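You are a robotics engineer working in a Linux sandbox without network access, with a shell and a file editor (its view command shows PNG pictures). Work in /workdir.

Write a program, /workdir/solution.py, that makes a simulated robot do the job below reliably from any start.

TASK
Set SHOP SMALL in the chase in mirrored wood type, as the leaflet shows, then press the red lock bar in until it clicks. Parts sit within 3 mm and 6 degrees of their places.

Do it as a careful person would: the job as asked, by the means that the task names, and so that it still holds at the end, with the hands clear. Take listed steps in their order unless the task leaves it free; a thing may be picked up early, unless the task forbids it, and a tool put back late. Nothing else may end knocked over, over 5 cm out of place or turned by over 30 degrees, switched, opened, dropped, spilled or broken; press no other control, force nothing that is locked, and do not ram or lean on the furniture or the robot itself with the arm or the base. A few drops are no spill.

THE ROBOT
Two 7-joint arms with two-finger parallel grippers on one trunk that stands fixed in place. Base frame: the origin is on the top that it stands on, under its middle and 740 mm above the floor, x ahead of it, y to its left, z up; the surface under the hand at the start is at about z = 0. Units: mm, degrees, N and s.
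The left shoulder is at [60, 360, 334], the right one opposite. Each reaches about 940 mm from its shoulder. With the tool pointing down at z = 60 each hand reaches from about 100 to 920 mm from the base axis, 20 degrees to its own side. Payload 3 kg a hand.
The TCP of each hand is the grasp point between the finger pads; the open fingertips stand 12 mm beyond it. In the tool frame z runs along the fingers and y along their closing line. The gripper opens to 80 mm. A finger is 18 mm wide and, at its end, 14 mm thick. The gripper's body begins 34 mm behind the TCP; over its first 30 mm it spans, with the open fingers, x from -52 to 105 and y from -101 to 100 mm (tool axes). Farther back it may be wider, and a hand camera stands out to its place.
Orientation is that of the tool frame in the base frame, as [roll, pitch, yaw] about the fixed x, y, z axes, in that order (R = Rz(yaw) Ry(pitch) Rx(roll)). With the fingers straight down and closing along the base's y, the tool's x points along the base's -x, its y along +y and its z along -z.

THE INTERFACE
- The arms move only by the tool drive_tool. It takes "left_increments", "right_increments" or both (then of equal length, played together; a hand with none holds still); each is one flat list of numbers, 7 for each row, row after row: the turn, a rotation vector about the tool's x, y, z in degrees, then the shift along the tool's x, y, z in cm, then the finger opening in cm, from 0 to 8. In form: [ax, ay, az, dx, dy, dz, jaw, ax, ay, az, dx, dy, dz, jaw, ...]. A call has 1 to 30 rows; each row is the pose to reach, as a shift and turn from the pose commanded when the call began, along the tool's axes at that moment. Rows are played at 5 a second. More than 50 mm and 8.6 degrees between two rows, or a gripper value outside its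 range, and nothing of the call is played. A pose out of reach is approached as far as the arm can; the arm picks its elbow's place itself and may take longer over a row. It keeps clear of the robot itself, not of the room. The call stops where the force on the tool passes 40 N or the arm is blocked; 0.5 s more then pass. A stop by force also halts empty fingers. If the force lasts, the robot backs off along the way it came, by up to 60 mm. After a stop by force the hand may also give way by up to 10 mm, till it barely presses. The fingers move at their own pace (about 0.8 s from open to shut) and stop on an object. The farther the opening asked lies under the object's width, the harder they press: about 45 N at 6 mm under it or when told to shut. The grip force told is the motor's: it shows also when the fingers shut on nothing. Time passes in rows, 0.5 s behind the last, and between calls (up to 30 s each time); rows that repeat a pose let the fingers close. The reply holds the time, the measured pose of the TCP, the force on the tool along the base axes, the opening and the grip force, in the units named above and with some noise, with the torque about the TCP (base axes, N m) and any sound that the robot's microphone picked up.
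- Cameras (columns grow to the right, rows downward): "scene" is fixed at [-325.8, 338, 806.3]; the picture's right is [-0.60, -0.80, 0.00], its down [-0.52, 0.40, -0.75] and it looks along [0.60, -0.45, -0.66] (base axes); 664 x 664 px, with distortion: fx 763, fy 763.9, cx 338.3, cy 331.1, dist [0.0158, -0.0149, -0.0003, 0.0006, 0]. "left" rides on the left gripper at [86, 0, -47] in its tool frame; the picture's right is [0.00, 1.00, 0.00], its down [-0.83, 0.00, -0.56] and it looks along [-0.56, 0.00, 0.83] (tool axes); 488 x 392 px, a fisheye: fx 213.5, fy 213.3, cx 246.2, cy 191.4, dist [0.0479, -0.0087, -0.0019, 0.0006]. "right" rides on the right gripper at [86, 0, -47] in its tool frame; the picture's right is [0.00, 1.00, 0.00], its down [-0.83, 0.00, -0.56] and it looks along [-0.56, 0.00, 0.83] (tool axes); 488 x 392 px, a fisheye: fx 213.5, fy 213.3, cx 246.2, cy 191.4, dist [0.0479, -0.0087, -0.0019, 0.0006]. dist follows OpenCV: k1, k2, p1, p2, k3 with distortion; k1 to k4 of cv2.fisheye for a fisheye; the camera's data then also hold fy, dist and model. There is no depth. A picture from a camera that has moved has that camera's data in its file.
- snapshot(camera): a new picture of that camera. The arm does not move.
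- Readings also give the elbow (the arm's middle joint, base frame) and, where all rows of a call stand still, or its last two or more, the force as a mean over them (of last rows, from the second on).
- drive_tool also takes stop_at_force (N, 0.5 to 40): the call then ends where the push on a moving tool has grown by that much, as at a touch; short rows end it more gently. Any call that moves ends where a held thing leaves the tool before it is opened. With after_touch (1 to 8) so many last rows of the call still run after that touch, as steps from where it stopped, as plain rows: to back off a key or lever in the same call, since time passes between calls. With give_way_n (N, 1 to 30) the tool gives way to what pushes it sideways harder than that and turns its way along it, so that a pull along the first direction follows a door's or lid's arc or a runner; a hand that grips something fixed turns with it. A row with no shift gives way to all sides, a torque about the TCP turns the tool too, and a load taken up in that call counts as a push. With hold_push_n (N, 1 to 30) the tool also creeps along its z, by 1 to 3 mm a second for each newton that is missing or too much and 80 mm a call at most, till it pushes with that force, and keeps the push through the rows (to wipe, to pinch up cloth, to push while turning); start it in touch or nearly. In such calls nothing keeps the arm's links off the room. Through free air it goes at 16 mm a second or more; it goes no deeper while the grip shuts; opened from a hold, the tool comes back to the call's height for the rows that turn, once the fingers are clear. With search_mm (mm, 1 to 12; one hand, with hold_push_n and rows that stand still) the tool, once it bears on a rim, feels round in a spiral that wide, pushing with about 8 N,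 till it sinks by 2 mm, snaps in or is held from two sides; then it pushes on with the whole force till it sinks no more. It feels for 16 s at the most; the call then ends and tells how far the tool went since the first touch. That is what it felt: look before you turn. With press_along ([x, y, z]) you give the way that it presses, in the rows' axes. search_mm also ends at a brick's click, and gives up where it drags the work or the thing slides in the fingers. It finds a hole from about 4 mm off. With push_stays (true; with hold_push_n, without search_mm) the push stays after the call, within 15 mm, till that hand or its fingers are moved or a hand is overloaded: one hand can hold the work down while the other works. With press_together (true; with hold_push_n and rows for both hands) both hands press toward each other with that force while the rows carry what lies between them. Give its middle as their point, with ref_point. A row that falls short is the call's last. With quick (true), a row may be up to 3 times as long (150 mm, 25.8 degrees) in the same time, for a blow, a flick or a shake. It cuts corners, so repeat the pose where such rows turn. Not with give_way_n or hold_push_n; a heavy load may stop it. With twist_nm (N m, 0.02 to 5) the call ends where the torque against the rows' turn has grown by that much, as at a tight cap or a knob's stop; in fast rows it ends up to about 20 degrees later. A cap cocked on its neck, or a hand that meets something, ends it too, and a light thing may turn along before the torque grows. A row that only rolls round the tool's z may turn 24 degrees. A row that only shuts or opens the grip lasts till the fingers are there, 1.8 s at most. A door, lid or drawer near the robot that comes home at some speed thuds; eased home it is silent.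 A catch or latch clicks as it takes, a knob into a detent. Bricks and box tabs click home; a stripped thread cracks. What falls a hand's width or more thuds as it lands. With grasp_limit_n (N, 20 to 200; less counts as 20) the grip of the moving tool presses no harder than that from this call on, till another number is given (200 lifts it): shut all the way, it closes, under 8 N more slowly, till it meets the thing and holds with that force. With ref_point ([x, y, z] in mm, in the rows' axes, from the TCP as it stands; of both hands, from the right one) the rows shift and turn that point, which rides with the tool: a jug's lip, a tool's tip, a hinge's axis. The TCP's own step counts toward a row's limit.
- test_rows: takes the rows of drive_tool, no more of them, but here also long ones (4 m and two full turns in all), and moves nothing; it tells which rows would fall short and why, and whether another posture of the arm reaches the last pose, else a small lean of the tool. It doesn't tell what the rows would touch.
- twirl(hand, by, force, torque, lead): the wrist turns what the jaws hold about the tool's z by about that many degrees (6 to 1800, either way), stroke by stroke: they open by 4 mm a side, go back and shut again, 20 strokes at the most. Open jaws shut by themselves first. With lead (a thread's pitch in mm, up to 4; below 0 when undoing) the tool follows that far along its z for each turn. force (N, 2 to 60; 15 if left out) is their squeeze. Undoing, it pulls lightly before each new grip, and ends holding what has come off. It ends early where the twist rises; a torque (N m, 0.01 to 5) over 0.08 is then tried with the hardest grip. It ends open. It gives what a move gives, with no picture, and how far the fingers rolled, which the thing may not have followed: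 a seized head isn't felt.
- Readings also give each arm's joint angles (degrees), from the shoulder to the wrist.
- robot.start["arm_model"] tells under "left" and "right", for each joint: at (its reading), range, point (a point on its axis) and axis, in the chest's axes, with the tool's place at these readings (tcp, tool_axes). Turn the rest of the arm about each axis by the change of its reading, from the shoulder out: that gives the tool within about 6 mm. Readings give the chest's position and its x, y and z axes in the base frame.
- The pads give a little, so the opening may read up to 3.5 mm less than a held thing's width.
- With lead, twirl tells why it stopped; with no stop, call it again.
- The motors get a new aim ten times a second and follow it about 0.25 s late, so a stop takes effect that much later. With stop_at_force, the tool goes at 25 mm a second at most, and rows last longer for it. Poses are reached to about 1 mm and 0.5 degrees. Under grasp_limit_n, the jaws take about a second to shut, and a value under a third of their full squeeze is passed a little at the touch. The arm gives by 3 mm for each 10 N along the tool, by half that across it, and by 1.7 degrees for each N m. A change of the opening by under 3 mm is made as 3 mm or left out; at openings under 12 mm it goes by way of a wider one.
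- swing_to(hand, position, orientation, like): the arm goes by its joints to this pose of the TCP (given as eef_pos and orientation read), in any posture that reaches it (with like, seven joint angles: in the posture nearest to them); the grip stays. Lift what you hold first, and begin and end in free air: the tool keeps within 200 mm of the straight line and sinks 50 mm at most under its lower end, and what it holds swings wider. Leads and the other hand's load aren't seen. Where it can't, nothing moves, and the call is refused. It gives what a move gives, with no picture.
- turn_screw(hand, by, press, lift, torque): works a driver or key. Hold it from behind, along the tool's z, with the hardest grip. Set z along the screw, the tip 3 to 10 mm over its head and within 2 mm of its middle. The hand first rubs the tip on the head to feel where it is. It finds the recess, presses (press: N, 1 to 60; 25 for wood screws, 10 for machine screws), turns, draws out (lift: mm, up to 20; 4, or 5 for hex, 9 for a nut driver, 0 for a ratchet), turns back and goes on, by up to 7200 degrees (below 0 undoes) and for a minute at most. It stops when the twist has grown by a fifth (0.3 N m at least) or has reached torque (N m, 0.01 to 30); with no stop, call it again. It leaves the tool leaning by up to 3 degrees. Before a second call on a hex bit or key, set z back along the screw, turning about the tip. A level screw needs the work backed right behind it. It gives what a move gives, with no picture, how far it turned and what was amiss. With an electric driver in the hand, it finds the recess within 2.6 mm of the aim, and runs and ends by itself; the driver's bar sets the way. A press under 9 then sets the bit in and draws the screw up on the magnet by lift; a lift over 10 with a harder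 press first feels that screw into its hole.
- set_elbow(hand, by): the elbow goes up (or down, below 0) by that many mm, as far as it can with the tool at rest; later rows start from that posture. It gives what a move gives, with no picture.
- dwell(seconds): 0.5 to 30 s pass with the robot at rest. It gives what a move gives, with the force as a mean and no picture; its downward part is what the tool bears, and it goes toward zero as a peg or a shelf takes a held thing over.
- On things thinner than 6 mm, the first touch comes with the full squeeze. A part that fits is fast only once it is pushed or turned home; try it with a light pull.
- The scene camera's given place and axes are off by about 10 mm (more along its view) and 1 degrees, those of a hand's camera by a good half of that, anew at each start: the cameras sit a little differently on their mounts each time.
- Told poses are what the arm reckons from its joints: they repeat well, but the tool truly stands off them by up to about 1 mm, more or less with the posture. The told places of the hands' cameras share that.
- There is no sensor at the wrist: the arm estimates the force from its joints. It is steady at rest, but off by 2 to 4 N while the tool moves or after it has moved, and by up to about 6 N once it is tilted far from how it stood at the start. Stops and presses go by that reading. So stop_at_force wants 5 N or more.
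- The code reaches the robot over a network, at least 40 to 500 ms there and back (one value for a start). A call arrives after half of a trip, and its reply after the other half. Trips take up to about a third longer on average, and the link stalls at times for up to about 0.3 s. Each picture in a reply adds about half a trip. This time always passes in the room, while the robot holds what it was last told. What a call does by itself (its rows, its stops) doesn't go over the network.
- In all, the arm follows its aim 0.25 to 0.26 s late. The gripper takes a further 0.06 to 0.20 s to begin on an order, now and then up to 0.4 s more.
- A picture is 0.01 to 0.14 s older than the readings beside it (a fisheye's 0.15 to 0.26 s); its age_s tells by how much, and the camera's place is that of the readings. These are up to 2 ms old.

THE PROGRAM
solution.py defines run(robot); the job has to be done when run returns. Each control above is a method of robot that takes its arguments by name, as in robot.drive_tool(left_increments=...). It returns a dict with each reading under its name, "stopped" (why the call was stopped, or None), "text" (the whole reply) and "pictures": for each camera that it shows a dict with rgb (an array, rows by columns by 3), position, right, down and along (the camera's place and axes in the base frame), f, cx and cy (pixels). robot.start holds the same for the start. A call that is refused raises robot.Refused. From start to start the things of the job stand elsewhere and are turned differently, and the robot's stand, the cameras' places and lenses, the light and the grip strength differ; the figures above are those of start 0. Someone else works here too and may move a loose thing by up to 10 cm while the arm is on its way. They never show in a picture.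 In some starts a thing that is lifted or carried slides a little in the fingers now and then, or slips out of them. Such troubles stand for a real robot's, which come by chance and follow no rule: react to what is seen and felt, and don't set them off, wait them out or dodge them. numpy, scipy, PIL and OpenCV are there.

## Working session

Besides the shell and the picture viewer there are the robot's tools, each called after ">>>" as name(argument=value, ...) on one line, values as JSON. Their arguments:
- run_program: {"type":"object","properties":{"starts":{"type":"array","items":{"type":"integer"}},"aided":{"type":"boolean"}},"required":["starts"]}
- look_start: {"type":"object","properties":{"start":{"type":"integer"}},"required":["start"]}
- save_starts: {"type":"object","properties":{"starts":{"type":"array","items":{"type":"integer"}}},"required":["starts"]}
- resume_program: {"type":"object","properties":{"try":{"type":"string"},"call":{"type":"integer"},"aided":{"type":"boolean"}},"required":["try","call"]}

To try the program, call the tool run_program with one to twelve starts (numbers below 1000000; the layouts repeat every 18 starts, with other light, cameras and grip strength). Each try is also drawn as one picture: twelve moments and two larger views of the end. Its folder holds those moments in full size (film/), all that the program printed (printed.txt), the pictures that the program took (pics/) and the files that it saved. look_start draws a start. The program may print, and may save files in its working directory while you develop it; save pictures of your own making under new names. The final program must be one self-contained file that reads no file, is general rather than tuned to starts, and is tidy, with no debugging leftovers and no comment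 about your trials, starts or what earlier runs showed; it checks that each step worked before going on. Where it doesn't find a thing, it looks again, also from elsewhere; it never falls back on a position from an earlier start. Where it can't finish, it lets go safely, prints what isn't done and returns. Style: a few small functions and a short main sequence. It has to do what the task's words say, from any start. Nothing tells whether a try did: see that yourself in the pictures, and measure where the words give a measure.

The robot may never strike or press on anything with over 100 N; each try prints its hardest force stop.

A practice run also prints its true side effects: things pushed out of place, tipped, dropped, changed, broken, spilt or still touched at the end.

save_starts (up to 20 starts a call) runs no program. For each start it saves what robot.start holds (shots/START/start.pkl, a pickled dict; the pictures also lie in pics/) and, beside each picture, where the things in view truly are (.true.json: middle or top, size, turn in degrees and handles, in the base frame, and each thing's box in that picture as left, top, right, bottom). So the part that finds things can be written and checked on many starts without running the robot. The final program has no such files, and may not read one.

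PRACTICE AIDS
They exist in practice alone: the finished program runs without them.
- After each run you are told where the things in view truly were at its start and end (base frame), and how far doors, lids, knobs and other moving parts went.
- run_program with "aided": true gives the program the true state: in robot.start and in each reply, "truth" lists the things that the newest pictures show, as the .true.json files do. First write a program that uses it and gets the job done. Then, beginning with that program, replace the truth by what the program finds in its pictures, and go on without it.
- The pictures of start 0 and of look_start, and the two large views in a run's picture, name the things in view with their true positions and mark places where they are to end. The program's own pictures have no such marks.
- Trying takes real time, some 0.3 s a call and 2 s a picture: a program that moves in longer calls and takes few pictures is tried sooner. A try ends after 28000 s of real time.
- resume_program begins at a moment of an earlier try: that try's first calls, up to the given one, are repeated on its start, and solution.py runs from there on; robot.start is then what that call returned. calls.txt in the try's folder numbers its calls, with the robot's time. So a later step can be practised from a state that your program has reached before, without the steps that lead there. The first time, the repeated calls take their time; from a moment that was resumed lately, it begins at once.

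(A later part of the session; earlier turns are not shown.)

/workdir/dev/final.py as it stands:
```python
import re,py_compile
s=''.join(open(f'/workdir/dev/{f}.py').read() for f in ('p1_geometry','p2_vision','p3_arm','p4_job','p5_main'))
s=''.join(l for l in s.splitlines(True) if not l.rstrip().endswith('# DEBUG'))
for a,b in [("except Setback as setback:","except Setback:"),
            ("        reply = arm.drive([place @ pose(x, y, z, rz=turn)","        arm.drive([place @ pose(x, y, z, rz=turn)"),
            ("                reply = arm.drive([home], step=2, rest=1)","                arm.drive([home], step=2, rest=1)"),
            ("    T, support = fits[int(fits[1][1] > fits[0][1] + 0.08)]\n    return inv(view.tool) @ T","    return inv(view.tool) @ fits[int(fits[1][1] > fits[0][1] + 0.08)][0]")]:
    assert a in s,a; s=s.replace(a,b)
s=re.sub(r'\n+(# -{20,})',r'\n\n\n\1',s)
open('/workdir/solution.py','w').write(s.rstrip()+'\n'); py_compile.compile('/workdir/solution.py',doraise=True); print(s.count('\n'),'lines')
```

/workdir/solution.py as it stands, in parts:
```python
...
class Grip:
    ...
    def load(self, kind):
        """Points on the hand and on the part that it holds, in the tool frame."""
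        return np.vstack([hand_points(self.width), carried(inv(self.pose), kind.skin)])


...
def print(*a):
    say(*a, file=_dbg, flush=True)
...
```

>>> run_program(starts=[100,46,64,10], aided=true)

```text
start 100: the program ran to its end; ended at 259 s after 135 calls; force stops 0; side effects: none; picture: runs/045_start100/film.png
truly, at the start (base frame, mm): type letter s middle [350.0, 199.0, 12.0], turned -142.0 degrees; type letter h middle [458.0, 127.0, 12.0], turned 35.0 degrees; type letter o middle [226.0, 234.0, 12.0], turned 71.0 degrees; type letter p middle [507.0, -114.0, 12.0], turned -172.0 degrees; type letter s middle [250.0, -78.0, 12.0], turned 66.0 degrees; type letter m middle [461.0, 380.0, 12.0], turned 101.0 degrees; type letter a middle [185.0, -41.0, 12.0], turned 155.0 degrees; type letter l middle [172.0, 399.0, 12.0], turned 158.0 degrees; type letter l middle [176.0, 301.0, 12.0], turned 60.0 degrees; spacing block middle [408.0, -164.0, 9.0], turned 94.0 degrees; spacing strip middle [390.0, -275.0, 9.0], turned 138.0 degrees; lock bar middle [278.0, 24.0, 11.0], turned 90.0 degrees; type setting leaflet middle [645.0, -1.0, 133.0], turned -90.0 degrees
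truly, at the end (base frame, mm): type letter s middle [350.0, 199.0, 12.0], turned -142.0 degrees; type letter h middle [458.0, 127.0, 12.0], turned 35.0 degrees; type letter o middle [226.0, 234.0, 12.0], turned 71.0 degrees; type letter p middle [507.0, -114.0, 12.0], turned -172.0 degrees; type letter s middle [250.0, -78.0, 12.0], turned 66.0 degrees; type letter m middle [461.0, 380.0, 12.0], turned 101.0 degrees; type letter a middle [185.0, -41.0, 12.0], turned 155.0 degrees; type letter l middle [416.0, -36.0, 18.0], turned -90.0 degrees; type letter l middle [416.0, -56.0, 18.0], turned -90.0 degrees; spacing block middle [408.0, -164.0, 9.0], turned 94.0 degrees; spacing strip middle [390.0, -275.0, 9.0], turned 138.0 degrees; lock bar middle [278.0, 24.0, 11.0], turned 90.0 degrees; type setting leaflet middle [645.0, -1.0, 133.0], turned -90.0 degrees
DONE
cpu 43 searches 0

start 46: the program ran to its end; ended at 289 s after 147 calls; force stops 0; side effects: none; picture: runs/045_start46/film.png
truly, at the start (base frame, mm): type letter s middle [350.0, 199.0, 12.0], turned -142.0 degrees; type letter h middle [458.0, 127.0, 12.0], turned 35.0 degrees; type letter o middle [226.0, 234.0, 12.0], turned 71.0 degrees; type letter p middle [507.0, -114.0, 12.0], turned -172.0 degrees; type letter s middle [250.0, -78.0, 12.0], turned 66.0 degrees; type letter m middle [461.0, 380.0, 12.0], turned 101.0 degrees; type letter a middle [185.0, -41.0, 12.0], turned 155.0 degrees; type letter l middle [172.0, 399.0, 12.0], turned 158.0 degrees; type letter l middle [176.0, 301.0, 12.0], turned 60.0 degrees; spacing block middle [408.0, -164.0, 9.0], turned 94.0 degrees; spacing strip middle [390.0, -275.0, 9.0], turned 138.0 degrees; lock bar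 middle [278.0, 24.0, 11.0], turned 90.0 degrees; type setting leaflet middle [645.0, -1.0, 133.0], turned -90.0 degrees
truly, at the end (base frame, mm): type letter s middle [350.0, 199.0, 12.0], turned -142.0 degrees; type letter h middle [458.0, 127.0, 12.0], turned 35.0 degrees; type letter o middle [226.0, 234.0, 12.0], turned 71.0 degrees; type letter p middle [507.0, -114.0, 12.0], turned -172.0 degrees; type letter s middle [250.0, -78.0, 12.0], turned 66.0 degrees; type letter m middle [461.0, 380.0, 12.0], turned 101.0 degrees; type letter a middle [185.0, -41.0, 12.0], turned 155.0 degrees; type letter l middle [415.0, -36.0, 18.0], turned -90.0 degrees; type letter l middle [416.0, -56.0, 18.0], turned -90.0 degrees; spacing block middle [408.0, -164.0, 9.0], turned 94.0 degrees; spacing strip middle [390.0, -275.0, 9.0], turned 138.0 degrees; lock bar middle [278.0, 24.0, 11.0], turned 90.0 degrees; type setting leaflet middle [645.0, -1.0, 133.0], turned -90.0 degrees
DONE
cpu 41 searches 0

start 64: the program ran to its end; ended at 268 s after 136 calls; force stops 0; side effects: none; picture: runs/045_start64/film.png
truly, at the start (base frame, mm): type letter s middle [350.0, 199.0, 12.0], turned -142.0 degrees; type letter h middle [458.0, 127.0, 12.0], turned 35.0 degrees; type letter o middle [226.0, 234.0, 12.0], turned 71.0 degrees; type letter p middle [507.0, -114.0, 12.0], turned -172.0 degrees; type letter s middle [250.0, -78.0, 12.0], turned 66.0 degrees; type letter m middle [461.0, 380.0, 12.0], turned 101.0 degrees; type letter a middle [185.0, -41.0, 12.0], turned 155.0 degrees; type letter l middle [172.0, 399.0, 12.0], turned 158.0 degrees; type letter l middle [176.0, 301.0, 12.0], turned 60.0 degrees; spacing block middle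 [408.0, -164.0, 9.0], turned 94.0 degrees; spacing strip middle [390.0, -275.0, 9.0], turned 138.0 degrees; lock bar middle [278.0, 24.0, 11.0], turned 90.0 degrees; type setting leaflet middle [645.0, -1.0, 133.0], turned -90.0 degrees
truly, at the end (base frame, mm): type letter s middle [350.0, 199.0, 12.0], turned -142.0 degrees; type letter h middle [458.0, 127.0, 12.0], turned 35.0 degrees; type letter o middle [226.0, 234.0, 12.0], turned 71.0 degrees; type letter p middle [507.0, -114.0, 12.0], turned -172.0 degrees; type letter s middle [250.0, -78.0, 12.0], turned 66.0 degrees; type letter m middle [461.0, 380.0, 12.0], turned 101.0 degrees; type letter a middle [185.0, -41.0, 12.0], turned 155.0 degrees; type letter l middle [416.0, -36.0, 18.0], turned -90.0 degrees; type letter l middle [416.0, -56.0, 18.0], turned -90.0 degrees; spacing block middle [408.0, -164.0, 9.0], turned 94.0 degrees; spacing strip middle [390.0, -275.0, 9.0], turned 138.0 degrees; lock bar middle [278.0, 24.0, 11.0], turned 90.0 degrees; type setting leaflet middle [645.0, -1.0, 133.0], turned -90.0 degrees
DONE
cpu 42 searches 0

start 10: the program ran to its end; ended at 265 s after 136 calls; force stops 0; side effects: none; picture: runs/045_start10/film.png
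truly, at the start (base frame, mm): type letter s middle [350.0, 199.0, 12.0], turned -142.0 degrees; type letter h middle [458.0, 127.0, 12.0], turned 35.0 degrees; type letter o middle [226.0, 234.0, 12.0], turned 71.0 degrees; type letter p middle [507.0, -114.0, 12.0], turned -172.0 degrees; type letter s middle [250.0, -78.0, 12.0], turned 66.0 degrees; type letter m middle [461.0, 380.0, 12.0], turned 101.0 degrees; type letter a middle [185.0, -41.0, 12.0], turned 155.0 degrees; spacing block middle [408.0, -164.0, 9.0], turned 94.0 degrees; spacing strip middle [390.0, -275.0, 9.0], turned 138.0 degrees; lock bar middle [278.0, 24.0, 11.0], turned 90.0 degrees; type setting leaflet middle [645.0, -1.0, 133.0], turned -90.0 degrees
truly, at the end (base frame, mm): type letter s middle [350.0, 199.0, 12.0], turned -142.0 degrees; type letter h middle [458.0, 127.0, 12.0], turned 35.0 degrees; type letter o middle [226.0, 234.0, 12.0], turned 71.0 degrees; type letter p middle [507.0, -114.0, 12.0], turned -172.0 degrees; type letter s middle [250.0, -78.0, 12.0], turned 66.0 degrees; type letter m middle [461.0, 380.0, 12.0], turned 101.0 degrees; type letter a middle [185.0, -41.0, 12.0], turned 155.0 degrees; type letter l middle [416.0, -35.0, 18.0], turned -90.0 degrees; type letter l middle [416.0, -56.0, 18.0], turned -90.0 degrees; spacing block middle [408.0, -164.0, 9.0], turned 94.0 degrees; spacing strip middle [390.0, -275.0, 9.0], turned 138.0 degrees; lock bar middle [278.0, 24.0, 11.0], turned 90.0 degrees; type setting leaflet middle [645.0, -1.0, 133.0], turned -90.0 degrees
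DONE
cpu 43 searches 0
```

```bash
cd /workdir/runs; for r in 045_*; do echo == $r; grep -E "take L|SETBACK|search L|held L" $r/dbg.txt | cut -c1-200; done
```

```text
== 045_start10
#52 take L(175.6,300.8,11.5 y60.8 r266 s1.00) right 2.8 lean 22 0 0 LAY 0>0 [380.6 299.4   0. ] w20
held L [-0. -0.  0.  0. -0.  0.] 0.00
#68 take L(380.2,299.5,11.5 y45.0 r176 s0.98) right -1.6 lean 0 0 0 SET w42
held L [ 0.2 -0.2 -0.7  0.  -0.6  0.2] 0.86
#97 take L(172.2,398.7,11.5 y157.6 r153 s0.97) left 10.7 lean 53 -15 -12 LAY 0>0 [200.4 149.6   0. ] w20
held L [ 1.1 -0.4  1.2 -0.   0.   0.4] 0.97
#116 take L(200.6,150.3,11.5 y90.2 r194 s0.93) right -1.4 lean 0 0 0 SET w42
held L [-1.1  0.1 -0.2 -0.  -0.3  0.3] 0.84
== 045_start100
#51 take L(175.4,301.7,11.5 y60.1 r278 s1.00) right 2.9 lean 23 0 0 LAY 0>0 [380.4 300.1   0. ] w20
held L [ 0.4  0.1  0.5 -0.  -0.   0.3] 0.36
#67 take L(380.4,299.6,11.5 y45.5 r188 s0.96) right -1.6 lean 0 0 0 SET w42
held L [ 0.1  0.2 -0.1 -0.  -0.4  0.1] 0.81
#96 take L(171.4,398.8,11.5 y157.6 r165 s0.97) left 10.8 lean 52 -15 -12 LAY 0>0 [200.3 150.2   0. ] w20
held L [-2.3 -0.2  4.3  0.   0.  -0.2] 1.00
#115 take L(200.4,150.2,11.5 y90.0 r179 s0.98) right -1.5 lean 0 0 0 SET w42
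held L [ 0.   0.2  0.4 -0.  -0.4  0.2] 0.70
== 045_start46
#75 take L(175.4,300.9,11.5 y60.2 r305 s1.00) right 2.7 lean 23 0 0 LAY 0>0 [409.4 300.7   0. ] w20
held L [ 0. -0. -0.  0. -0. -0.] 0.00
#89 take L(409.9,301.2,11.5 y-0.5 r188 s0.98) right -1.7 lean 0 0 0 SET w42
held L [-0.8 -0.2  0.5  0.  -0.4  0.1] 0.81
#112 take L(171.5,398.8,11.5 y158.2 r150 s1.00) left 10.5 lean 52 -15 -12 LAY 0>0 [409.4 270.7   0. ] w20
held L [ 0.8 -0.1  0.9  0.   0.  -0. ] 0.91
#129 take L(409.6,270.8,11.5 y44.0 r176 s1.00) left -1.4 lean 0 0 0 SET w42
held L [-1.8 -0.3  0.1 -0.  -0.  -0.2] 0.77
== 045_start64
#52 take L(176.7,299.9,11.5 y60.4 r283 s1.00) right 2.7 lean 15 0 0 LAY 0>0 [380.1 300.3   0. ] w20
held L [ 0.   0.2 -0.1 -0.   0.1 -0.3] 0.61
#68 take L(380.5,300.7,11.5 y44.3 r172 s1.00) right -1.6 lean 0 0 0 SET w42
held L [-1.1  0.1  1.1  0.  -0.3 -0. ] 0.69
#97 take L(171.6,399.3,11.5 y157.8 r145 s0.97) left 10.7 lean 52 -15 -12 LAY 0>0 [199.9 150.6   0. ] w20
held L [ 2.2  0.4 -0.3 -0.   0.   0.1] 0.80
#116 take L(200.1,151.3,11.5 y90.0 r309 s0.66) right -1.5 lean 0 0 0 SET w42
held L [-1.9  0.1  0.4  0.  -0.4 -0.1] 0.89
```

```bash
cd /workdir/dev; python final.py; cp ../solution.py final_v4.py; diff final_v3.py final_v4.py; awk 'length>120' ../solution.py | wc -l; grep -nE "DEBUG|open\(|pickle|truth" ../solution.py
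```

```text
1524 lines
1034a1035
> PAD = np.array([(x, 0, z) for x in range(-8, 9, 2) for z in range(-8, 12, 2)])    # points on a finger's pad
1081d1081
<     pad = np.array([(x, 0, z) for x in range(-8, 9, 2) for z in range(-8, 12, 2)])
1087c1087
<             and (distance(carried(g.pose, pad), kind.boxes) < 0).mean() > 0.15]
---
>             and (distance(carried(g.pose, PAD), kind.boxes) < 0).mean() > 0.15]
1116,1121c1116,1123
< def sweeping(grips):
<     """Grips for a part in a tight spot."""
<     for grip, twist, shift in itertools.product(grips, (-30, -15, 0, 15, 30), (-24, -12, 0, 12, 24)):
<         grip = replace(grip, cost=grip.cost + abs(twist) / 15 + abs(shift) / 12, twist=twist, shift=shift)
<         if grip.opening <= 80:
<             yield grip
---
> def sweeping(grips, part):
>     """Grips for a part in a tight spot. One is a last resort if a pad barely meets the part, as that wedges it away."""
>     for grip, twist in itertools.product(grips, (-30, -15, 0, 15, 30)):
>         pads = np.array([PAD + (0, side * (grip.width / 2 - 1), 0) for side in (-1, 1)])
>         share = (distance(carried(replace(grip, twist=twist).tool(part.pose), pads), part.boxes()) < 0).mean(1).min()
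>         cost = grip.cost + abs(twist) / 15 + max(0, 1 / (share + 0.03) - 2.5)
>         shifted = [replace(grip, cost=cost + abs(y) / 12, twist=twist, shift=y) for y in (-24, -12, 0, 12, 24)]
>         yield from (grip for grip in shifted if grip.opening <= 80)
1212c1214
<     for after, grips in aims + [(rest, sweeping(aims[-1][1]))]:
---
>     for after, grips in aims + [(rest, sweeping(aims[-1][1], part))]:
0
```

>>> run_program(starts=[112,113,114,115,116,117,118,119,120,121,122,123])

```text
start 112: the program ran to its end; ended at 794 s after 421 calls; force stops 0; side effects: none; picture: runs/046_start112/film.png
truly, at the start (base frame, mm): type letter s middle [88.0, 73.0, 12.0], turned 98.0 degrees; type letter h middle [386.0, 73.0, 12.0], turned 58.0 degrees; type letter o middle [211.0, -34.0, 12.0], turned 163.0 degrees; type letter p middle [440.0, 185.0, 12.0], turned -140.0 degrees; type letter s middle [314.0, 244.0, 12.0], turned 87.0 degrees; type letter m middle [210.0, 62.0, 12.0], turned -25.0 degrees; type letter a middle [252.0, 331.0, 12.0], turned 140.0 degrees; type letter l middle [379.0, 362.0, 12.0], turned -152.0 degrees; type letter l middle [243.0, 133.0, 12.0], turned -87.0 degrees; spacing block middle [247.0, -439.0, 9.0], turned 4.0 degrees; spacing strip middle [192.0, -203.0, 9.0], turned -98.0 degrees; lock bar middle [439.0, -285.0, 10.0], turned 105.0 degrees; type setting leaflet middle [596.0, -9.0, 133.0], turned -91.0 degrees
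truly, at the end (base frame, mm): type letter s middle [366.0, -104.0, 18.0], turned 90.0 degrees; type letter h middle [366.0, -78.0, 18.0], turned 90.0 degrees; type letter o middle [366.0, -51.0, 18.0], turned 90.0 degrees; type letter p middle [366.0, -26.0, 18.0], turned -90.0 degrees; type letter s middle [314.0, -104.0, 18.0], turned 90.0 degrees; type letter m middle [314.0, -74.0, 18.0], turned -90.0 degrees; type letter a middle [314.0, -40.0, 18.0], turned -90.0 degrees; type letter l middle [314.0, 6.0, 18.0], turned -90.0 degrees; type letter l middle [314.0, -15.0, 18.0], turned -90.0 degrees; spacing block middle [366.0, 0.0, 15.0], turned -90.0 degrees; spacing strip middle [340.0, -51.0, 15.0], turned -90.0 degrees; lock bar middle [283.0, -50.0, 24.0], turned 90.0 degrees; type setting leaflet middle [596.0, -9.0, 133.0], turned -91.0 degrees

start 113: the program ran to its end; ended at 758 s after 401 calls; force stops 0; side effects: none; picture: runs/046_start113/film.png
truly, at the start (base frame, mm): type letter s middle [297.0, 439.0, 12.0], turned -145.0 degrees; type letter h middle [214.0, 299.0, 12.0], turned 157.0 degrees; type letter o middle [326.0, 296.0, 12.0], turned 122.0 degrees; type letter p middle [195.0, 14.0, 12.0], turned 121.0 degrees; type letter s middle [374.0, 369.0, 12.0], turned -33.0 degrees; type letter m middle [466.0, 146.0, 12.0], turned -22.0 degrees; type letter a middle [239.0, 132.0, 12.0], turned -10.0 degrees; type letter l middle [292.0, 124.0, 12.0], turned 165.0 degrees; type letter l middle [272.0, 38.0, 12.0], turned 0.0 degrees; spacing block middle [562.0, -235.0, 9.0], turned -78.0 degrees; spacing strip middle [447.0, -170.0, 9.0], turned 40.0 degrees; lock bar middle [332.0, -166.0, 10.0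], turned 102.0 degrees; type setting leaflet middle [648.0, 55.0, 133.0], turned -91.0 degrees
truly, at the end (base frame, mm): type letter s middle [364.0, -54.0, 18.0], turned 90.0 degrees; type letter h middle [417.0, -28.0, 18.0], turned -90.0 degrees; type letter o middle [417.0, -1.0, 18.0], turned 90.0 degrees; type letter p middle [417.0, 24.0, 18.0], turned -90.0 degrees; type letter s middle [417.0, -54.0, 18.0], turned -90.0 degrees; type letter m middle [364.0, -24.0, 18.0], turned -90.0 degrees; type letter a middle [364.0, 9.0, 18.0], turned -90.0 degrees; type letter l middle [365.0, 55.0, 18.0], turned -90.0 degrees; type letter l middle [364.0, 35.0, 18.0], turned -90.0 degrees; spacing block middle [417.0, 50.0, 15.0], turned -90.0 degrees; spacing strip middle [390.0, -1.0, 15.0], turned 90.0 degrees; lock bar middle [333.0, 0.0, 24.0], turned -90.0 degrees; type setting leaflet middle [648.0, 55.0, 133.0], turned -91.0 degrees

start 114: the program ran to its end; ended at 5380 s after 2466 calls; force stops 1, the hardest at 40 N; side effects: none; picture: runs/046_start114/film.png
truly, at the start (base frame, mm): type letter s middle [172.0, 192.0, 12.0], turned 61.0 degrees; type letter h middle [296.0, 286.0, 12.0], turned 75.0 degrees; type letter o middle [364.0, 109.0, 12.0], turned 53.0 degrees; type letter p middle [172.0, 70.0, 12.0], turned 171.0 degrees; type letter s middle [103.0, 232.0, 12.0], turned -149.0 degrees; type letter m middle [270.0, 79.0, 12.0], turned -4.0 degrees; type letter a middle [121.0, -66.0, 12.0], turned 129.0 degrees; type letter l middle [189.0, 367.0, 12.0], turned -23.0 degrees; type letter l middle [376.0, 414.0, 12.0], turned 111.0 degrees; spacing block middle [285.0, -234.0, 9.0], turned 109.0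 degrees; spacing strip middle [333.0, -342.0, 9.0], turned -83.0 degrees; lock bar middle [83.0, -219.0, 10.0], turned -69.0 degrees; type setting leaflet middle [591.0, -35.0, 133.0], turned -90.0 degrees
truly, at the end (base frame, mm): type letter s middle [367.0, -104.0, 18.0], turned 90.0 degrees; type letter h middle [366.0, -77.0, 18.0], turned 90.0 degrees; type letter o middle [366.0, -50.0, 18.0], turned 90.0 degrees; type letter p middle [366.0, -26.0, 18.0], turned -90.0 degrees; type letter s middle [314.0, -102.0, 18.0], turned 90.0 degrees; type letter m middle [314.0, -73.0, 18.0], turned -90.0 degrees; type letter a middle [314.0, -40.0, 18.0], turned -90.0 degrees; type letter l middle [314.0, -14.0, 18.0], turned -90.0 degrees; type letter l middle [314.0, 6.0, 18.0], turned -90.0 degrees; spacing block middle [366.0, 0.0, 15.0], turned 90.0 degrees; spacing strip middle [340.0, -50.0, 15.0], turned -90.0 degrees; lock bar middle [257.0, -138.0, 22.0], turned -1.0 degrees; type setting leaflet middle [591.0, -35.0, 133.0], turned -90.0 degrees
Not done: the bar won't go in. In the chase: S H O P block strip S M A L L.

start 115: the program ran to its end; ended at 1018 s after 548 calls; force stops 0; side effects: none; picture: runs/046_start115/film.png
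truly, at the start (base frame, mm): type letter s middle [421.0, 323.0, 12.0], turned 109.0 degrees; type letter h middle [279.0, 340.0, 12.0], turned -67.0 degrees; type letter o middle [461.0, 220.0, 12.0], turned -104.0 degrees; type letter p middle [153.0, 78.0, 12.0], turned 157.0 degrees; type letter s middle [491.0, 11.0, 12.0], turned -161.0 degrees; type letter m middle [584.0, 316.0, 12.0], turned 52.0 degrees; type letter a middle [184.0, 263.0, 12.0], turned 134.0 degrees; type letter l middle [529.0, 373.0, 12.0], turned -3.0 degrees; type letter l middle [340.0, 232.0, 12.0], turned 9.0 degrees; spacing block middle [474.0, -341.0, 9.0], turned -126.0 degrees; spacing strip middle [421.0, -235.0, 9.0], turned -106.0 degrees; lock bar middle [207.0, -94.0, 10.0], turned 95.0 degrees; type setting leaflet middle [646.0, 21.0, 133.0], turned -87.0 degrees
truly, at the end (base frame, mm): type letter s middle [364.0, -54.0, 18.0], turned 90.0 degrees; type letter h middle [417.0, -28.0, 18.0], turned 90.0 degrees; type letter o middle [417.0, -1.0, 18.0], turned -90.0 degrees; type letter p middle [416.0, 24.0, 18.0], turned -90.0 degrees; type letter s middle [416.0, -54.0, 18.0], turned 90.0 degrees; type letter m middle [364.0, -24.0, 18.0], turned -90.0 degrees; type letter a middle [364.0, 9.0, 18.0], turned -90.0 degrees; type letter l middle [364.0, 56.0, 18.0], turned -91.0 degrees; type letter l middle [364.0, 35.0, 18.0], turned -90.0 degrees; spacing block middle [417.0, 50.0, 15.0], turned -90.0 degrees; spacing strip middle [390.0, 1.0, 15.0], turned -90.0 degrees; lock bar middle [333.0, 0.0, 24.0], turned 90.0 degrees; type setting leaflet middle [646.0, 21.0, 133.0], turned -87.0 degrees

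start 116: the program ran to its end; ended at 936 s after 517 calls; force stops 0; side effects: none; picture: runs/046_start116/film.png
truly, at the start (base frame, mm): type letter s middle [205.0, 75.0, 12.0], turned 105.0 degrees; type letter h middle [307.0, 204.0, 12.0], turned 6.0 degrees; type letter o middle [112.0, 207.0, 12.0], turned 156.0 degrees; type letter p middle [466.0, 298.0, 12.0], turned -161.0 degrees; type letter s middle [318.0, 36.0, 12.0], turned 87.0 degrees; type letter m middle [99.0, 77.0, 12.0], turned 32.0 degrees; type letter a middle [168.0, -60.0, 12.0], turned -125.0 degrees; type letter l middle [445.0, -48.0, 12.0], turned 150.0 degrees; type letter l middle [417.0, 212.0, 12.0], turned -84.0 degrees; spacing block middle [467.0, -225.0, 9.0], turned 110.0 degrees; spacing strip middle [197.0, -436.0, 9.0], turned 110.0 degrees; lock bar middle [270.0, -266.0, 10.0], turned -121.0 degrees; type setting leaflet middle [582.0, 37.0, 133.0], turned -90.0 degrees
truly, at the end (base frame, mm): type letter s middle [315.0, -154.0, 18.0], turned 90.0 degrees; type letter h middle [367.0, -128.0, 18.0], turned -90.0 degrees; type letter o middle [367.0, -101.0, 18.0], turned 90.0 degrees; type letter p middle [367.0, -76.0, 18.0], turned -90.0 degrees; type letter s middle [367.0, -154.0, 18.0], turned 90.0 degrees; type letter m middle [315.0, -124.0, 18.0], turned -90.0 degrees; type letter a middle [314.0, -90.0, 18.0], turned -90.0 degrees; type letter l middle [314.0, -64.0, 18.0], turned -90.0 degrees; type letter l middle [314.0, -44.0, 18.0], turned -90.0 degrees; spacing block middle [367.0, -50.0, 15.0], turned 90.0 degrees; spacing strip middle [341.0, -101.0, 15.0], turned -90.0 degrees; lock bar middle [283.0, -100.0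, 24.0], turned -90.0 degrees; type setting leaflet middle [582.0, 37.0, 133.0], turned -90.0 degrees

start 117: the program ran to its end; ended at 982 s after 483 calls; force stops 0; side effects: none; picture: runs/046_start117/film.png
truly, at the start (base frame, mm): type letter s middle [223.0, 225.0, 12.0], turned 41.0 degrees; type letter h middle [342.0, 140.0, 12.0], turned -112.0 degrees; type letter o middle [192.0, 315.0, 12.0], turned 133.0 degrees; type letter p middle [420.0, 183.0, 12.0], turned 133.0 degrees; type letter s middle [138.0, 78.0, 12.0], turned -16.0 degrees; type letter m middle [571.0, 208.0, 12.0], turned -103.0 degrees; type letter a middle [294.0, 366.0, 12.0], turned 157.0 degrees; type letter l middle [260.0, 92.0, 12.0], turned 46.0 degrees; type letter l middle [381.0, 333.0, 12.0], turned 109.0 degrees; spacing block middle [278.0, -237.0, 9.0], turned 2.0 degrees; spacing strip middle [432.0, -143.0, 9.0], turned 89.0 degrees; lock bar middle [191.0, -183.0, 10.0], turned -116.0 degrees; type setting leaflet middle [601.0, -48.0, 133.0], turned -89.0 degrees
truly, at the end (base frame, mm): type letter s middle [314.0, -104.0, 18.0], turned 90.0 degrees; type letter h middle [366.0, -78.0, 18.0], turned -90.0 degrees; type letter o middle [366.0, -51.0, 18.0], turned 90.0 degrees; type letter p middle [366.0, -27.0, 18.0], turned -90.0 degrees; type letter s middle [366.0, -104.0, 18.0], turned -90.0 degrees; type letter m middle [314.0, -74.0, 18.0], turned -90.0 degrees; type letter a middle [314.0, -40.0, 18.0], turned -90.0 degrees; type letter l middle [314.0, -15.0, 18.0], turned -90.0 degrees; type letter l middle [314.0, 6.0, 18.0], turned -90.0 degrees; spacing block middle [367.0, 0.0, 15.0], turned 90.0 degrees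; spacing strip middle [340.0, -50.0, 15.0], turned 90.0 degrees; lock bar middle [283.0, -50.0, 24.0], turned -90.0 degrees; type setting leaflet middle [601.0, -48.0, 133.0], turned -89.0 degrees

start 118: the program ran to its end; ended at 770 s after 436 calls; force stops 0; side effects: none; picture: runs/046_start118/film.png
truly, at the start (base frame, mm): type letter s middle [350.0, 199.0, 12.0], turned -142.0 degrees; type letter h middle [458.0, 127.0, 12.0], turned 35.0 degrees; type letter o middle [226.0, 234.0, 12.0], turned 71.0 degrees; type letter p middle [507.0, -114.0, 12.0], turned -172.0 degrees; type letter s middle [250.0, -78.0, 12.0], turned 66.0 degrees; type letter m middle [461.0, 380.0, 12.0], turned 101.0 degrees; type letter a middle [185.0, -41.0, 12.0], turned 155.0 degrees; type letter l middle [172.0, 399.0, 12.0], turned 158.0 degrees; type letter l middle [176.0, 301.0, 12.0], turned 60.0 degrees; spacing block middle [408.0, -164.0, 9.0], turned 94.0 degrees; spacing strip middle [390.0, -275.0, 9.0], turned 138.0 degrees; lock bar middle [278.0, 24.0, 11.0], turned 90.0 degrees; type setting leaflet middle [645.0, -1.0, 133.0], turned -90.0 degrees
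truly, at the end (base frame, mm): type letter s middle [364.0, -54.0, 18.0], turned -90.0 degrees; type letter h middle [417.0, -28.0, 18.0], turned 90.0 degrees; type letter o middle [417.0, -1.0, 18.0], turned 90.0 degrees; type letter p middle [417.0, 24.0, 18.0], turned -90.0 degrees; type letter s middle [417.0, -54.0, 18.0], turned 90.0 degrees; type letter m middle [364.0, -24.0, 18.0], turned -90.0 degrees; type letter a middle [364.0, 9.0, 18.0], turned -90.0 degrees; type letter l middle [364.0, 56.0, 18.0], turned -90.0 degrees; type letter l middle [364.0, 36.0, 18.0], turned -90.0 degrees; spacing block middle [416.0, 50.0, 15.0], turned 90.0 degrees; spacing strip middle [390.0, 0.0, 15.0], turned 90.0 degrees; lock bar middle [333.0, 0.0, 24.0], turned -90.0 degrees; type setting leaflet middle [645.0, -1.0, 133.0], turned -90.0 degrees

start 119: the program ran to its end; ended at 1588 s after 730 calls; force stops 0; side effects: none; picture: runs/046_start119/film.png
truly, at the start (base frame, mm): type letter s middle [111.0, -208.0, 12.0], turned -126.0 degrees; type letter h middle [-79.0, -186.0, 12.0], turned 173.0 degrees; type letter o middle [312.0, -36.0, 12.0], turned -47.0 degrees; type letter p middle [166.0, 158.0, 12.0], turned 63.0 degrees; type letter s middle [224.0, -21.0, 12.0], turned 30.0 degrees; type letter m middle [24.0, -96.0, 12.0], turned 36.0 degrees; type letter a middle [132.0, 15.0, 12.0], turned -7.0 degrees; type letter l middle [118.0, -73.0, 12.0], turned 142.0 degrees; type letter l middle [20.0, 191.0, 12.0], turned -130.0 degrees; spacing block middle [428.0, -173.0, 9.0], turned 9.0 degrees; spacing strip middle [244.0, -332.0, 9.0], turned -43.0 degrees; lock bar middle [305.0, -471.0, 10.0], turned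 -126.0 degrees; type setting leaflet middle [452.0, 28.0, 133.0], turned -45.0 degrees
truly, at the end (base frame, mm): type letter s middle [296.0, -204.0, 18.0], turned -45.0 degrees; type letter h middle [314.0, -149.0, 18.0], turned -45.0 degrees; type letter o middle [295.0, -130.0, 18.0], turned -45.0 degrees; type letter p middle [278.0, -113.0, 18.0], turned -45.0 degrees; type letter s middle [333.0, -168.0, 18.0], turned -45.0 degrees; type letter m middle [275.0, -183.0, 18.0], turned -45.0 degrees; type letter a middle [251.0, -160.0, 18.0], turned -45.0 degrees; type letter l middle [233.0, -141.0, 18.0], turned -45.0 degrees; type letter l middle [218.0, -127.0, 18.0], turned -45.0 degrees; spacing block middle [259.0, -95.0, 15.0], turned -45.0 degrees; spacing strip middle [276.0, -148.0, 15.0], turned 135.0 degrees; lock bar middle [235.0, -189.0, 24.0], turned 135.0 degrees; type setting leaflet middle [452.0, 28.0, 133.0], turned -45.0 degrees

start 120: the program ran to its end; ended at 766 s after 421 calls; force stops 0; side effects: none; picture: runs/046_start120/film.png
truly, at the start (base frame, mm): type letter s middle [313.0, 362.0, 12.0], turned 98.0 degrees; type letter h middle [180.0, 179.0, 12.0], turned 90.0 degrees; type letter o middle [319.0, 271.0, 12.0], turned -144.0 degrees; type letter p middle [464.0, 336.0, 12.0], turned 162.0 degrees; type letter s middle [503.0, -42.0, 12.0], turned -176.0 degrees; type letter m middle [412.0, 435.0, 12.0], turned 172.0 degrees; type letter a middle [256.0, 149.0, 12.0], turned -63.0 degrees; type letter l middle [172.0, 269.0, 12.0], turned -174.0 degrees; type letter l middle [250.0, -41.0, 12.0], turned 176.0 degrees; spacing block middle [241.0, -354.0, 9.0], turned -92.0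 degrees; spacing strip middle [433.0, -340.0, 9.0], turned -128.0 degrees; lock bar middle [219.0, -208.0, 10.0], turned 60.0 degrees; type setting leaflet middle [637.0, 12.0, 133.0], turned -87.0 degrees
truly, at the end (base frame, mm): type letter s middle [364.0, -54.0, 18.0], turned 90.0 degrees; type letter h middle [417.0, -28.0, 18.0], turned 90.0 degrees; type letter o middle [417.0, -1.0, 18.0], turned -90.0 degrees; type letter p middle [417.0, 24.0, 18.0], turned -90.0 degrees; type letter s middle [417.0, -54.0, 18.0], turned 90.0 degrees; type letter m middle [364.0, -24.0, 18.0], turned -90.0 degrees; type letter a middle [364.0, 9.0, 18.0], turned -90.0 degrees; type letter l middle [364.0, 55.0, 18.0], turned -90.0 degrees; type letter l middle [364.0, 34.0, 18.0], turned -90.0 degrees; spacing block middle [416.0, 50.0, 15.0], turned -90.0 degrees; spacing strip middle [390.0, 0.0, 15.0], turned -90.0 degrees; lock bar middle [333.0, 0.0, 24.0], turned 90.0 degrees; type setting leaflet middle [637.0, 12.0, 133.0], turned -87.0 degrees

start 121: the program ran to its end; ended at 877 s after 424 calls; force stops 0; side effects: none; picture: runs/046_start121/film.png
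truly, at the start (base frame, mm): type letter s middle [353.0, 89.0, 12.0], turned 123.0 degrees; type letter h middle [341.0, 207.0, 12.0], turned -8.0 degrees; type letter o middle [447.0, -70.0, 12.0], turned -75.0 degrees; type letter p middle [279.0, 60.0, 12.0], turned -118.0 degrees; type letter s middle [507.0, 324.0, 12.0], turned -79.0 degrees; type letter m middle [160.0, -174.0, 12.0], turned 6.0 degrees; type letter a middle [137.0, -30.0, 12.0], turned -112.0 degrees; type letter l middle [465.0, 151.0, 12.0], turned -14.0 degrees; type letter l middle [270.0, 152.0, 12.0], turned 50.0 degrees; spacing block middle [281.0, -285.0, 9.0], turned 117.0 degrees; spacing strip middle [407.0, -355.0, 9.0], turned 166.0 degrees; lock bar middle [229.0, -348.0, 10.0], turned 5.0 degrees; type setting leaflet middle [589.0, -100.0, 133.0], turned -90.0 degrees
truly, at the end (base frame, mm): type letter s middle [366.0, -154.0, 18.0], turned 90.0 degrees; type letter h middle [366.0, -128.0, 18.0], turned -90.0 degrees; type letter o middle [366.0, -101.0, 18.0], turned -90.0 degrees; type letter p middle [366.0, -76.0, 18.0], turned -90.0 degrees; type letter s middle [314.0, -154.0, 18.0], turned -90.0 degrees; type letter m middle [314.0, -124.0, 18.0], turned -90.0 degrees; type letter a middle [314.0, -91.0, 18.0], turned -90.0 degrees; type letter l middle [314.0, -45.0, 18.0], turned -90.0 degrees; type letter l middle [314.0, -65.0, 18.0], turned -90.0 degrees; spacing block middle [366.0, -50.0, 15.0], turned 90.0 degrees; spacing strip middle [340.0, -100.0, 15.0], turned 90.0 degrees; lock bar middle [283.0, -100.0, 24.0], turned -90.0 degrees; type setting leaflet middle [589.0, -100.0, 133.0], turned -90.0 degrees

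start 122: the program ran to its end; ended at 876 s after 492 calls; force stops 0; side effects: none; picture: runs/046_start122/film.png
truly, at the start (base frame, mm): type letter s middle [316.0, 242.0, 12.0], turned -97.0 degrees; type letter p middle [341.0, 134.0, 12.0], turned -172.0 degrees; type letter s middle [269.0, 357.0, 12.0], turned -157.0 degrees; type letter m middle [411.0, 174.0, 12.0], turned 135.0 degrees; type letter a middle [411.0, 89.0, 12.0], turned 16.0 degrees; type letter l middle [102.0, 47.0, 12.0], turned -139.0 degrees; type letter l middle [397.0, 354.0, 12.0], turned -22.0 degrees; spacing block middle [411.0, -197.0, 9.0], turned 121.0 degrees; spacing strip middle [98.0, -86.0, 9.0], turned -150.0 degrees; lock bar middle [234.0, -305.0, 10.0], turned 10.0 degrees; type setting leaflet middle [595.0, -27.0, 133.0], turned -90.0 degrees
truly, at the end (base frame, mm): type letter s middle [367.0, -104.0, 18.0], turned -90.0 degrees; type letter h middle [367.0, -78.0, 18.0], turned -90.0 degrees; type letter o middle [367.0, -51.0, 18.0], turned -90.0 degrees; type letter p middle [367.0, -26.0, 18.0], turned -90.0 degrees; type letter s middle [314.0, -104.0, 18.0], turned 90.0 degrees; type letter m middle [314.0, -74.0, 18.0], turned -90.0 degrees; type letter a middle [314.0, -41.0, 18.0], turned -90.0 degrees; type letter l middle [314.0, -14.0, 18.0], turned -90.0 degrees; type letter l middle [314.0, 6.0, 18.0], turned -90.0 degrees; spacing block middle [367.0, 0.0, 15.0], turned 90.0 degrees; spacing strip middle [341.0, -50.0, 15.0], turned 90.0 degrees; lock bar middle [283.0, -50.0, 24.0], turned -90.0 degrees; type setting leaflet middle [595.0, -27.0, 133.0], turned -90.0 degrees

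start 123: the program ran to its end; ended at 900 s after 504 calls; force stops 0; side effects: none; picture: runs/046_start123/film.png
truly, at the start (base frame, mm): type letter s middle [187.0, 204.0, 12.0], turned -117.0 degrees; type letter h middle [313.0, 45.0, 12.0], turned 9.0 degrees; type letter o middle [181.0, 104.0, 12.0], turned -44.0 degrees; type letter p middle [395.0, -315.0, 12.0], turned 163.0 degrees; type letter s middle [72.0, 241.0, 12.0], turned 32.0 degrees; type letter m middle [175.0, -139.0, 12.0], turned -178.0 degrees; type letter a middle [177.0, -248.0, 12.0], turned -75.0 degrees; type letter l middle [153.0, -50.0, 12.0], turned 39.0 degrees; type letter l middle [216.0, -17.0, 12.0], turned 119.0 degrees; spacing block middle [239.0, -278.0, 9.0], turned 23.0 degrees; spacing strip middle [374.0, -392.0, 9.0], turned 168.0 degrees; lock bar middle [151.0, -482.0, 10.0], turned 8.0 degrees; type setting leaflet middle [583.0, -168.0, 133.0], turned -91.0 degrees
truly, at the end (base frame, mm): type letter s middle [314.0, -204.0, 18.0], turned 90.0 degrees; type letter h middle [367.0, -178.0, 18.0], turned -90.0 degrees; type letter o middle [367.0, -151.0, 18.0], turned -90.0 degrees; type letter p middle [367.0, -126.0, 18.0], turned -90.0 degrees; type letter s middle [367.0, -204.0, 18.0], turned 90.0 degrees; type letter m middle [314.0, -174.0, 18.0], turned -90.0 degrees; type letter a middle [315.0, -141.0, 18.0], turned -90.0 degrees; type letter l middle [314.0, -95.0, 18.0], turned -90.0 degrees; type letter l middle [314.0, -115.0, 18.0], turned -90.0 degrees; spacing block middle [367.0, -100.0, 15.0], turned -90.0 degrees; spacing strip middle [341.0, -151.0, 15.0], turned -90.0 degrees; lock bar middle [283.0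, -150.0, 24.0], turned -90.0 degrees; type setting leaflet middle [583.0, -168.0, 133.0], turned -91.0 degrees
```

```bash
cd /workdir; cmp solution.py dev/final_v4.py && echo same; ls runs/046_start114/film; ls runs/046_start114/pics | grep -c png; cd dev; python - <<'E'
import json,glob,os,numpy as np
fs=sorted(glob.glob('/workdir/runs/046_start114/pics/*.json'),key=lambda f:int(os.path.basename(f).split('_')[0]))
for i,f in enumerate(fs[:150]):
    j=json.load(open(f)); p=np.array(j['position']); al=np.array(j['along']); hit=p-al*p[2]/al[2]
    print(os.path.basename(f)[:-5],'z%d'%p[2],hit[:2].round().astype(int),end=' | ')
E
```

```text
same
00_0s.png
01_115s.png
02_222s.png
03_530s.png
04_902s.png
05_1374s.png
06_1890s.png
07_2580s.png
08_3185s.png
09_3925s.png
10_4587s.png
11_5380s.png
546
000_left z289 [653 147] | 000_scene z1037 [231  30] | 000_right z334 [ 644 -282] | 008_left z356 [577 251] | 013_left z357 [244 220] | 021_right z357 [ 576 -249] | 026_right z357 [ 243 -221] | 031_right z167 [340 -64] | 038_right z167 [352 -50] | 042_right z167 [337 -39] | 050_left z167 [329 -62] | 053_left z167 [342 -50] | 059_left z167 [330 -37] | 071_right z94 [180 188] | 080_right z94 [245 183] | 088_right z110 [232 183] | 098_right z110 [ 366 -114] | 108_right z117 [ 366 -110] | 113_right z110 [293 275] | 123_right z110 [366 -88] | 134_right z117 [367 -84] | 137_right z110 [358 101] | 145_right z110 [365 -61] | 155_right z116 [365 -57] | 159_right z111 [161  72] | 168_right z110 [365 -37] | 178_right z117 [367 -34] | 188_left z111 [ 281 -224] | 197_left z111 [366  10] | 207_left z116 [367   5] | 211_left z106 [ 330 -327] | 221_left z106 [310 -36] | 229_left z112 [310 -41] | 233_left z113 [288 -50] | 241_left z113 [288 -50] | 250_right z71 [106 226] | 259_right z70 [330 301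] | 265_right z111 [341 309] | 276_right z111 [ 295 -114] | 285_right z115 [ 296 -112] | 288_right z110 [281  78] | 297_right z110 [296 -84] | 305_right z116 [296 -81] | 313_left z84 [122 -65] | 321_left z84 [ 269 -230] | 328_left z110 [ 281 -229] | 336_left z110 [295 -30] | 345_left z117 [296 -37] | 349_left z159 [139 386] | 358_left z159 [262 257] | 370_right z110 [307 212] | 378_right z110 [295 -26] | 386_right z117 [296 -23] | 393_left z110 [380 403] | 402_left z110 [296  16] | 411_left z116 [296  10] | 414_left z122 [270 -49] | 433_left z122 [270 -49] | 437_left z139 [  88 -191] | 450_left z166 [300 -77] | 455_left z167 [273 -48] | 458_left z166 [244 -75] | 461_left z166 [ 271 -103] | 464_left z167 [ 285 -131] | 470_left z167 [ 258 -103] | 473_left z167 [ 229 -130] | 476_left z167 [ 257 -158] | 479_left z166 [ 284 -131] | 485_left z167 [ 257 -103] | 488_left z166 [ 229 -130] | 491_left z166 [ 256 -159] | 494_left z357 [578 251] | 498_left z357 [244 221] | 502_left z247 [533 480] | 507_left z246 [298 481] | 511_left z247 [412  60] | 515_left z267 [205  60] | 519_left z246 [400 331] | 523_left z247 [400 168] | 527_left z337 [ 17 161] | 533_left z368 [639 169] | 537_left z367 [641 494] | 543_right z357 [ 577 -249] | 547_right z357 [ 243 -221] | 551_right z246 [ 533 -479] | 555_right z246 [ 298 -481] | 560_right z247 [411 -59] | 564_right z267 [204 -60] | 568_right z247 [ 401 -331] | 572_right z247 [ 399 -167] | 576_right z337 [  17 -160] | 581_right z367 [ 639 -165] | 585_right z367 [ 640 -493] | 590_right z166 [ 337 -104] | 593_right z167 [309 -77] | 596_right z167 [ 282 -105] | 600_right z167 [ 311 -132] | 605_right z167 [ 283 -124] | 608_right z167 [254 -97] | 611_right z167 [ 228 -126] | 617_right z167 [ 256 -154] | 622_right z167 [ 284 -125] | 625_right z167 [255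 -98] | 628_right z167 [ 228 -126] | 633_right z167 [ 256 -153] | 642_left z166 [ 127 -106] | 649_left z167 [101 -76] | 652_left z167 [  73 -104] | 656_left z167 [  99 -132] | 659_left z167 [ 287 -129] | 664_left z167 [ 261 -100] | 668_left z166 [ 232 -126] | 671_left z167 [ 259 -155] | 674_left z167 [ 287 -128] | 679_left z167 [260 -99] | 682_left z167 [ 232 -126] | 685_left z166 [ 259 -155] | 689_left z166 [ 338 -315] | 698_left z167 [ 311 -287] | 701_left z167 [ 283 -314] | 705_left z167 [ 309 -342] | 708_left z138 [ 257 -126] | 717_left z167 [ 282 -150] | 722_left z167 [ 255 -121] | 725_left z167 [ 227 -149] | 729_left z167 [ 255 -178] | 732_left z141 [ 245 -129] | 743_left z167 [ 284 -130] | 748_left z167 [ 256 -102] | 751_left z166 [ 228 -129] | 754_left z166 [ 255 -157] | 758_left z166 [ 283 -130] | 763_left z167 [ 255 -102] | 766_left z166 [ 227 -128] | 769_left z167 [ 255 -156] | 772_left z145 [ 256 -113] | 781_left z167 [ 284 -150] | 786_left z167 [ 257 -121] | 789_left z166 [ 228 -148] | 793_left z167 [ 255 -176] | 796_left z167 [ 284 -151] | 801_left z167 [ 257 -122] | 804_left z166 [ 228 -148] | 807_left z167 [ 255 -178] | 810_left z357 [577 250] | 814_left z357 [244 221] | 818_left z247 [532 479] | 822_left z247 [298 481] | 827_left z246 [413  60] | 831_left z267 [205  61] | 
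```

View /workdir/runs/046_start114/film.png

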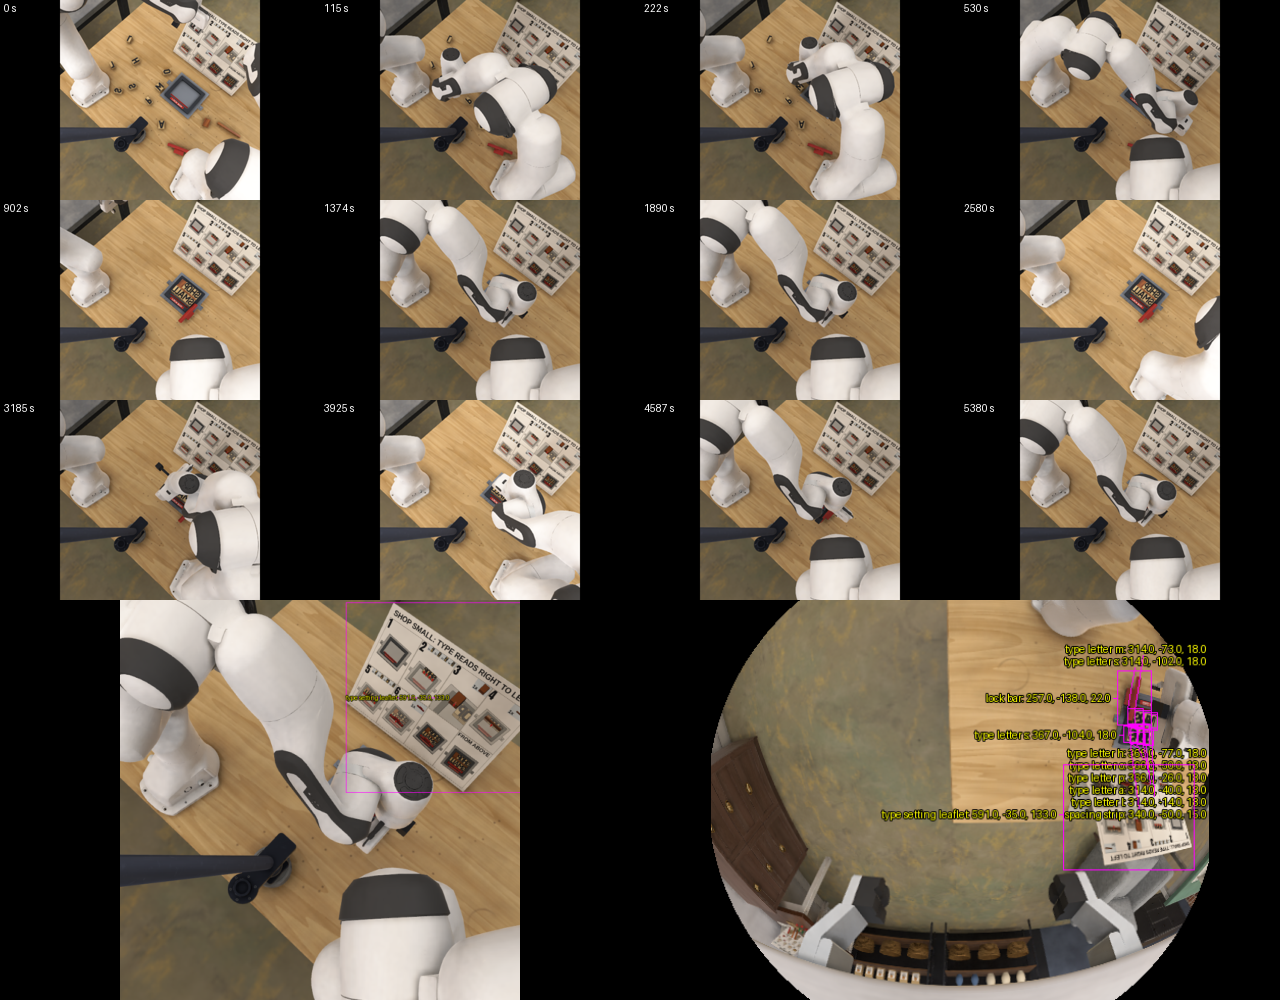

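```bash
cd /workdir/runs/046_start114/pics; python -c "
from PIL import Image
fs=['437_left','450_left','464_left','470_left','473_left','476_left','708_left','732_left','772_left']
W,H=488,392
im=Image.new('RGB',(3*W,3*H))
for i,f in enumerate(fs): im.paste(Image.open(f+'.png').convert('RGB'),((i%3)*W,(i//3)*H))
im.save('/tmp/m114.png')"; cd /workdir/dev; python - <<'E'
import json,glob,os,numpy as np
fs=sorted(glob.glob('/workdir/runs/046_start114/pics/*.json'),key=lambda f:int(os.path.basename(f).split('_')[0]))
calls=[l.split() for l in open('/workdir/runs/046_start114/calls.txt')]
snaps=[c for c in calls if c[-1]=='snapshot']
for f,c in zip(fs[3:],snaps):
    j=json.load(open(f)); p=np.array(j['position']); al=np.array(j['along']); hit=p-al*p[2]/al[2]
    n=int(c[0])
    if p[2]<160 and n>360: print(os.path.basename(f)[:-5],'call',n,c[1],p.round(),hit[:2].round().astype(int),' '.join(k[-1][:2] for k in calls[n:n+9]))
E
```

```text
411_left call 362 697.0 [296.  88. 116.] [296  10] sw dr sn dr dr dr dr dr dr
414_left call 365 703.0 [352. -50. 122.] [270 -49] dr dr dr dr dr dr dr dr dr
433_left call 383 736.9 [352. -49. 122.] [270 -49] sw sw dr sn dr dr dr dr sw
437_left call 387 745.5 [  87. -224.  140.] [  88 -191] dr dr dr dr sw sw dr dr sw
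708_left call 640 1340.7 [258. -82. 138.] [ 257 -126] dr dr dr dr dr dr sw dr sn
732_left call 663 1394.1 [ 341. -130.  141.] [ 245 -129] dr dr dr dr dr dr dr sw sw
772_left call 702 1493.0 [257. -95. 146.] [ 256 -113] dr dr dr dr dr dr sw dr sn
940_left call 866 1847.0 [ 256. -246.   82.] [ 257 -126] dr dr dr dr dr dr sw sw sw
1122_right call 1044 2240.5 [256. -76. 136.] [ 257 -126] dr dr dr dr dr dr sw sw dr
1147_right call 1069 2304.6 [ 252. -242.   95.] [ 255 -137] dr dr dr dr dr dr sw sw sw
1335_right call 1254 2707.4 [258. -97. 148.] [ 258 -110] dr dr dr dr dr dr sw sw sw
1382_left call 1300 2816.2 [ 170. -125.  142.] [ 265 -131] dr dr dr dr dr dr dr sw dr
1547_right call 1463 3164.1 [ 251. -247.   64.] [ 256 -120] dr dr dr dr dr dr sw sw sw
1739_left call 1652 3576.5 [ 252. -246.   81.] [ 257 -128] dr dr dr dr dr dr sw sw sw
1924_left call 1835 3984.1 [277. -76. 129.] [ 262 -122] sw dr sn dr dr dr dr dr dr
1927_left call 1838 3990.1 [258. -74. 136.] [ 256 -125] dr dr dr dr dr dr sw dr sn
1950_left call 1861 4044.7 [ 170. -124.  142.] [ 266 -131] dr dr dr dr dr dr dr sw dr
1990_left call 1900 4142.1 [ 254. -240.  100.] [ 255 -141] dr dr dr dr dr dr sw sw sw
2157_left call 2066 4506.0 [276. -76. 129.] [ 262 -122] sw dr sn dr dr dr dr dr dr
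2160_left call 2069 4512.4 [257. -95. 147.] [ 257 -109] dr dr dr dr dr dr sw dr sn
2183_left call 2092 4565.4 [ 342. -129.  141.] [ 245 -128] dr dr dr dr dr dr dr sw sw
2367_left call 2274 4969.2 [277. -77. 130.] [ 263 -121] dr dr dr dr dr dr sw dr sn
2531_left call 2437 5333.5 [ 230. -237.   88.] [ 257 -143] dr dr dr dr dr dr sw sw sw
```

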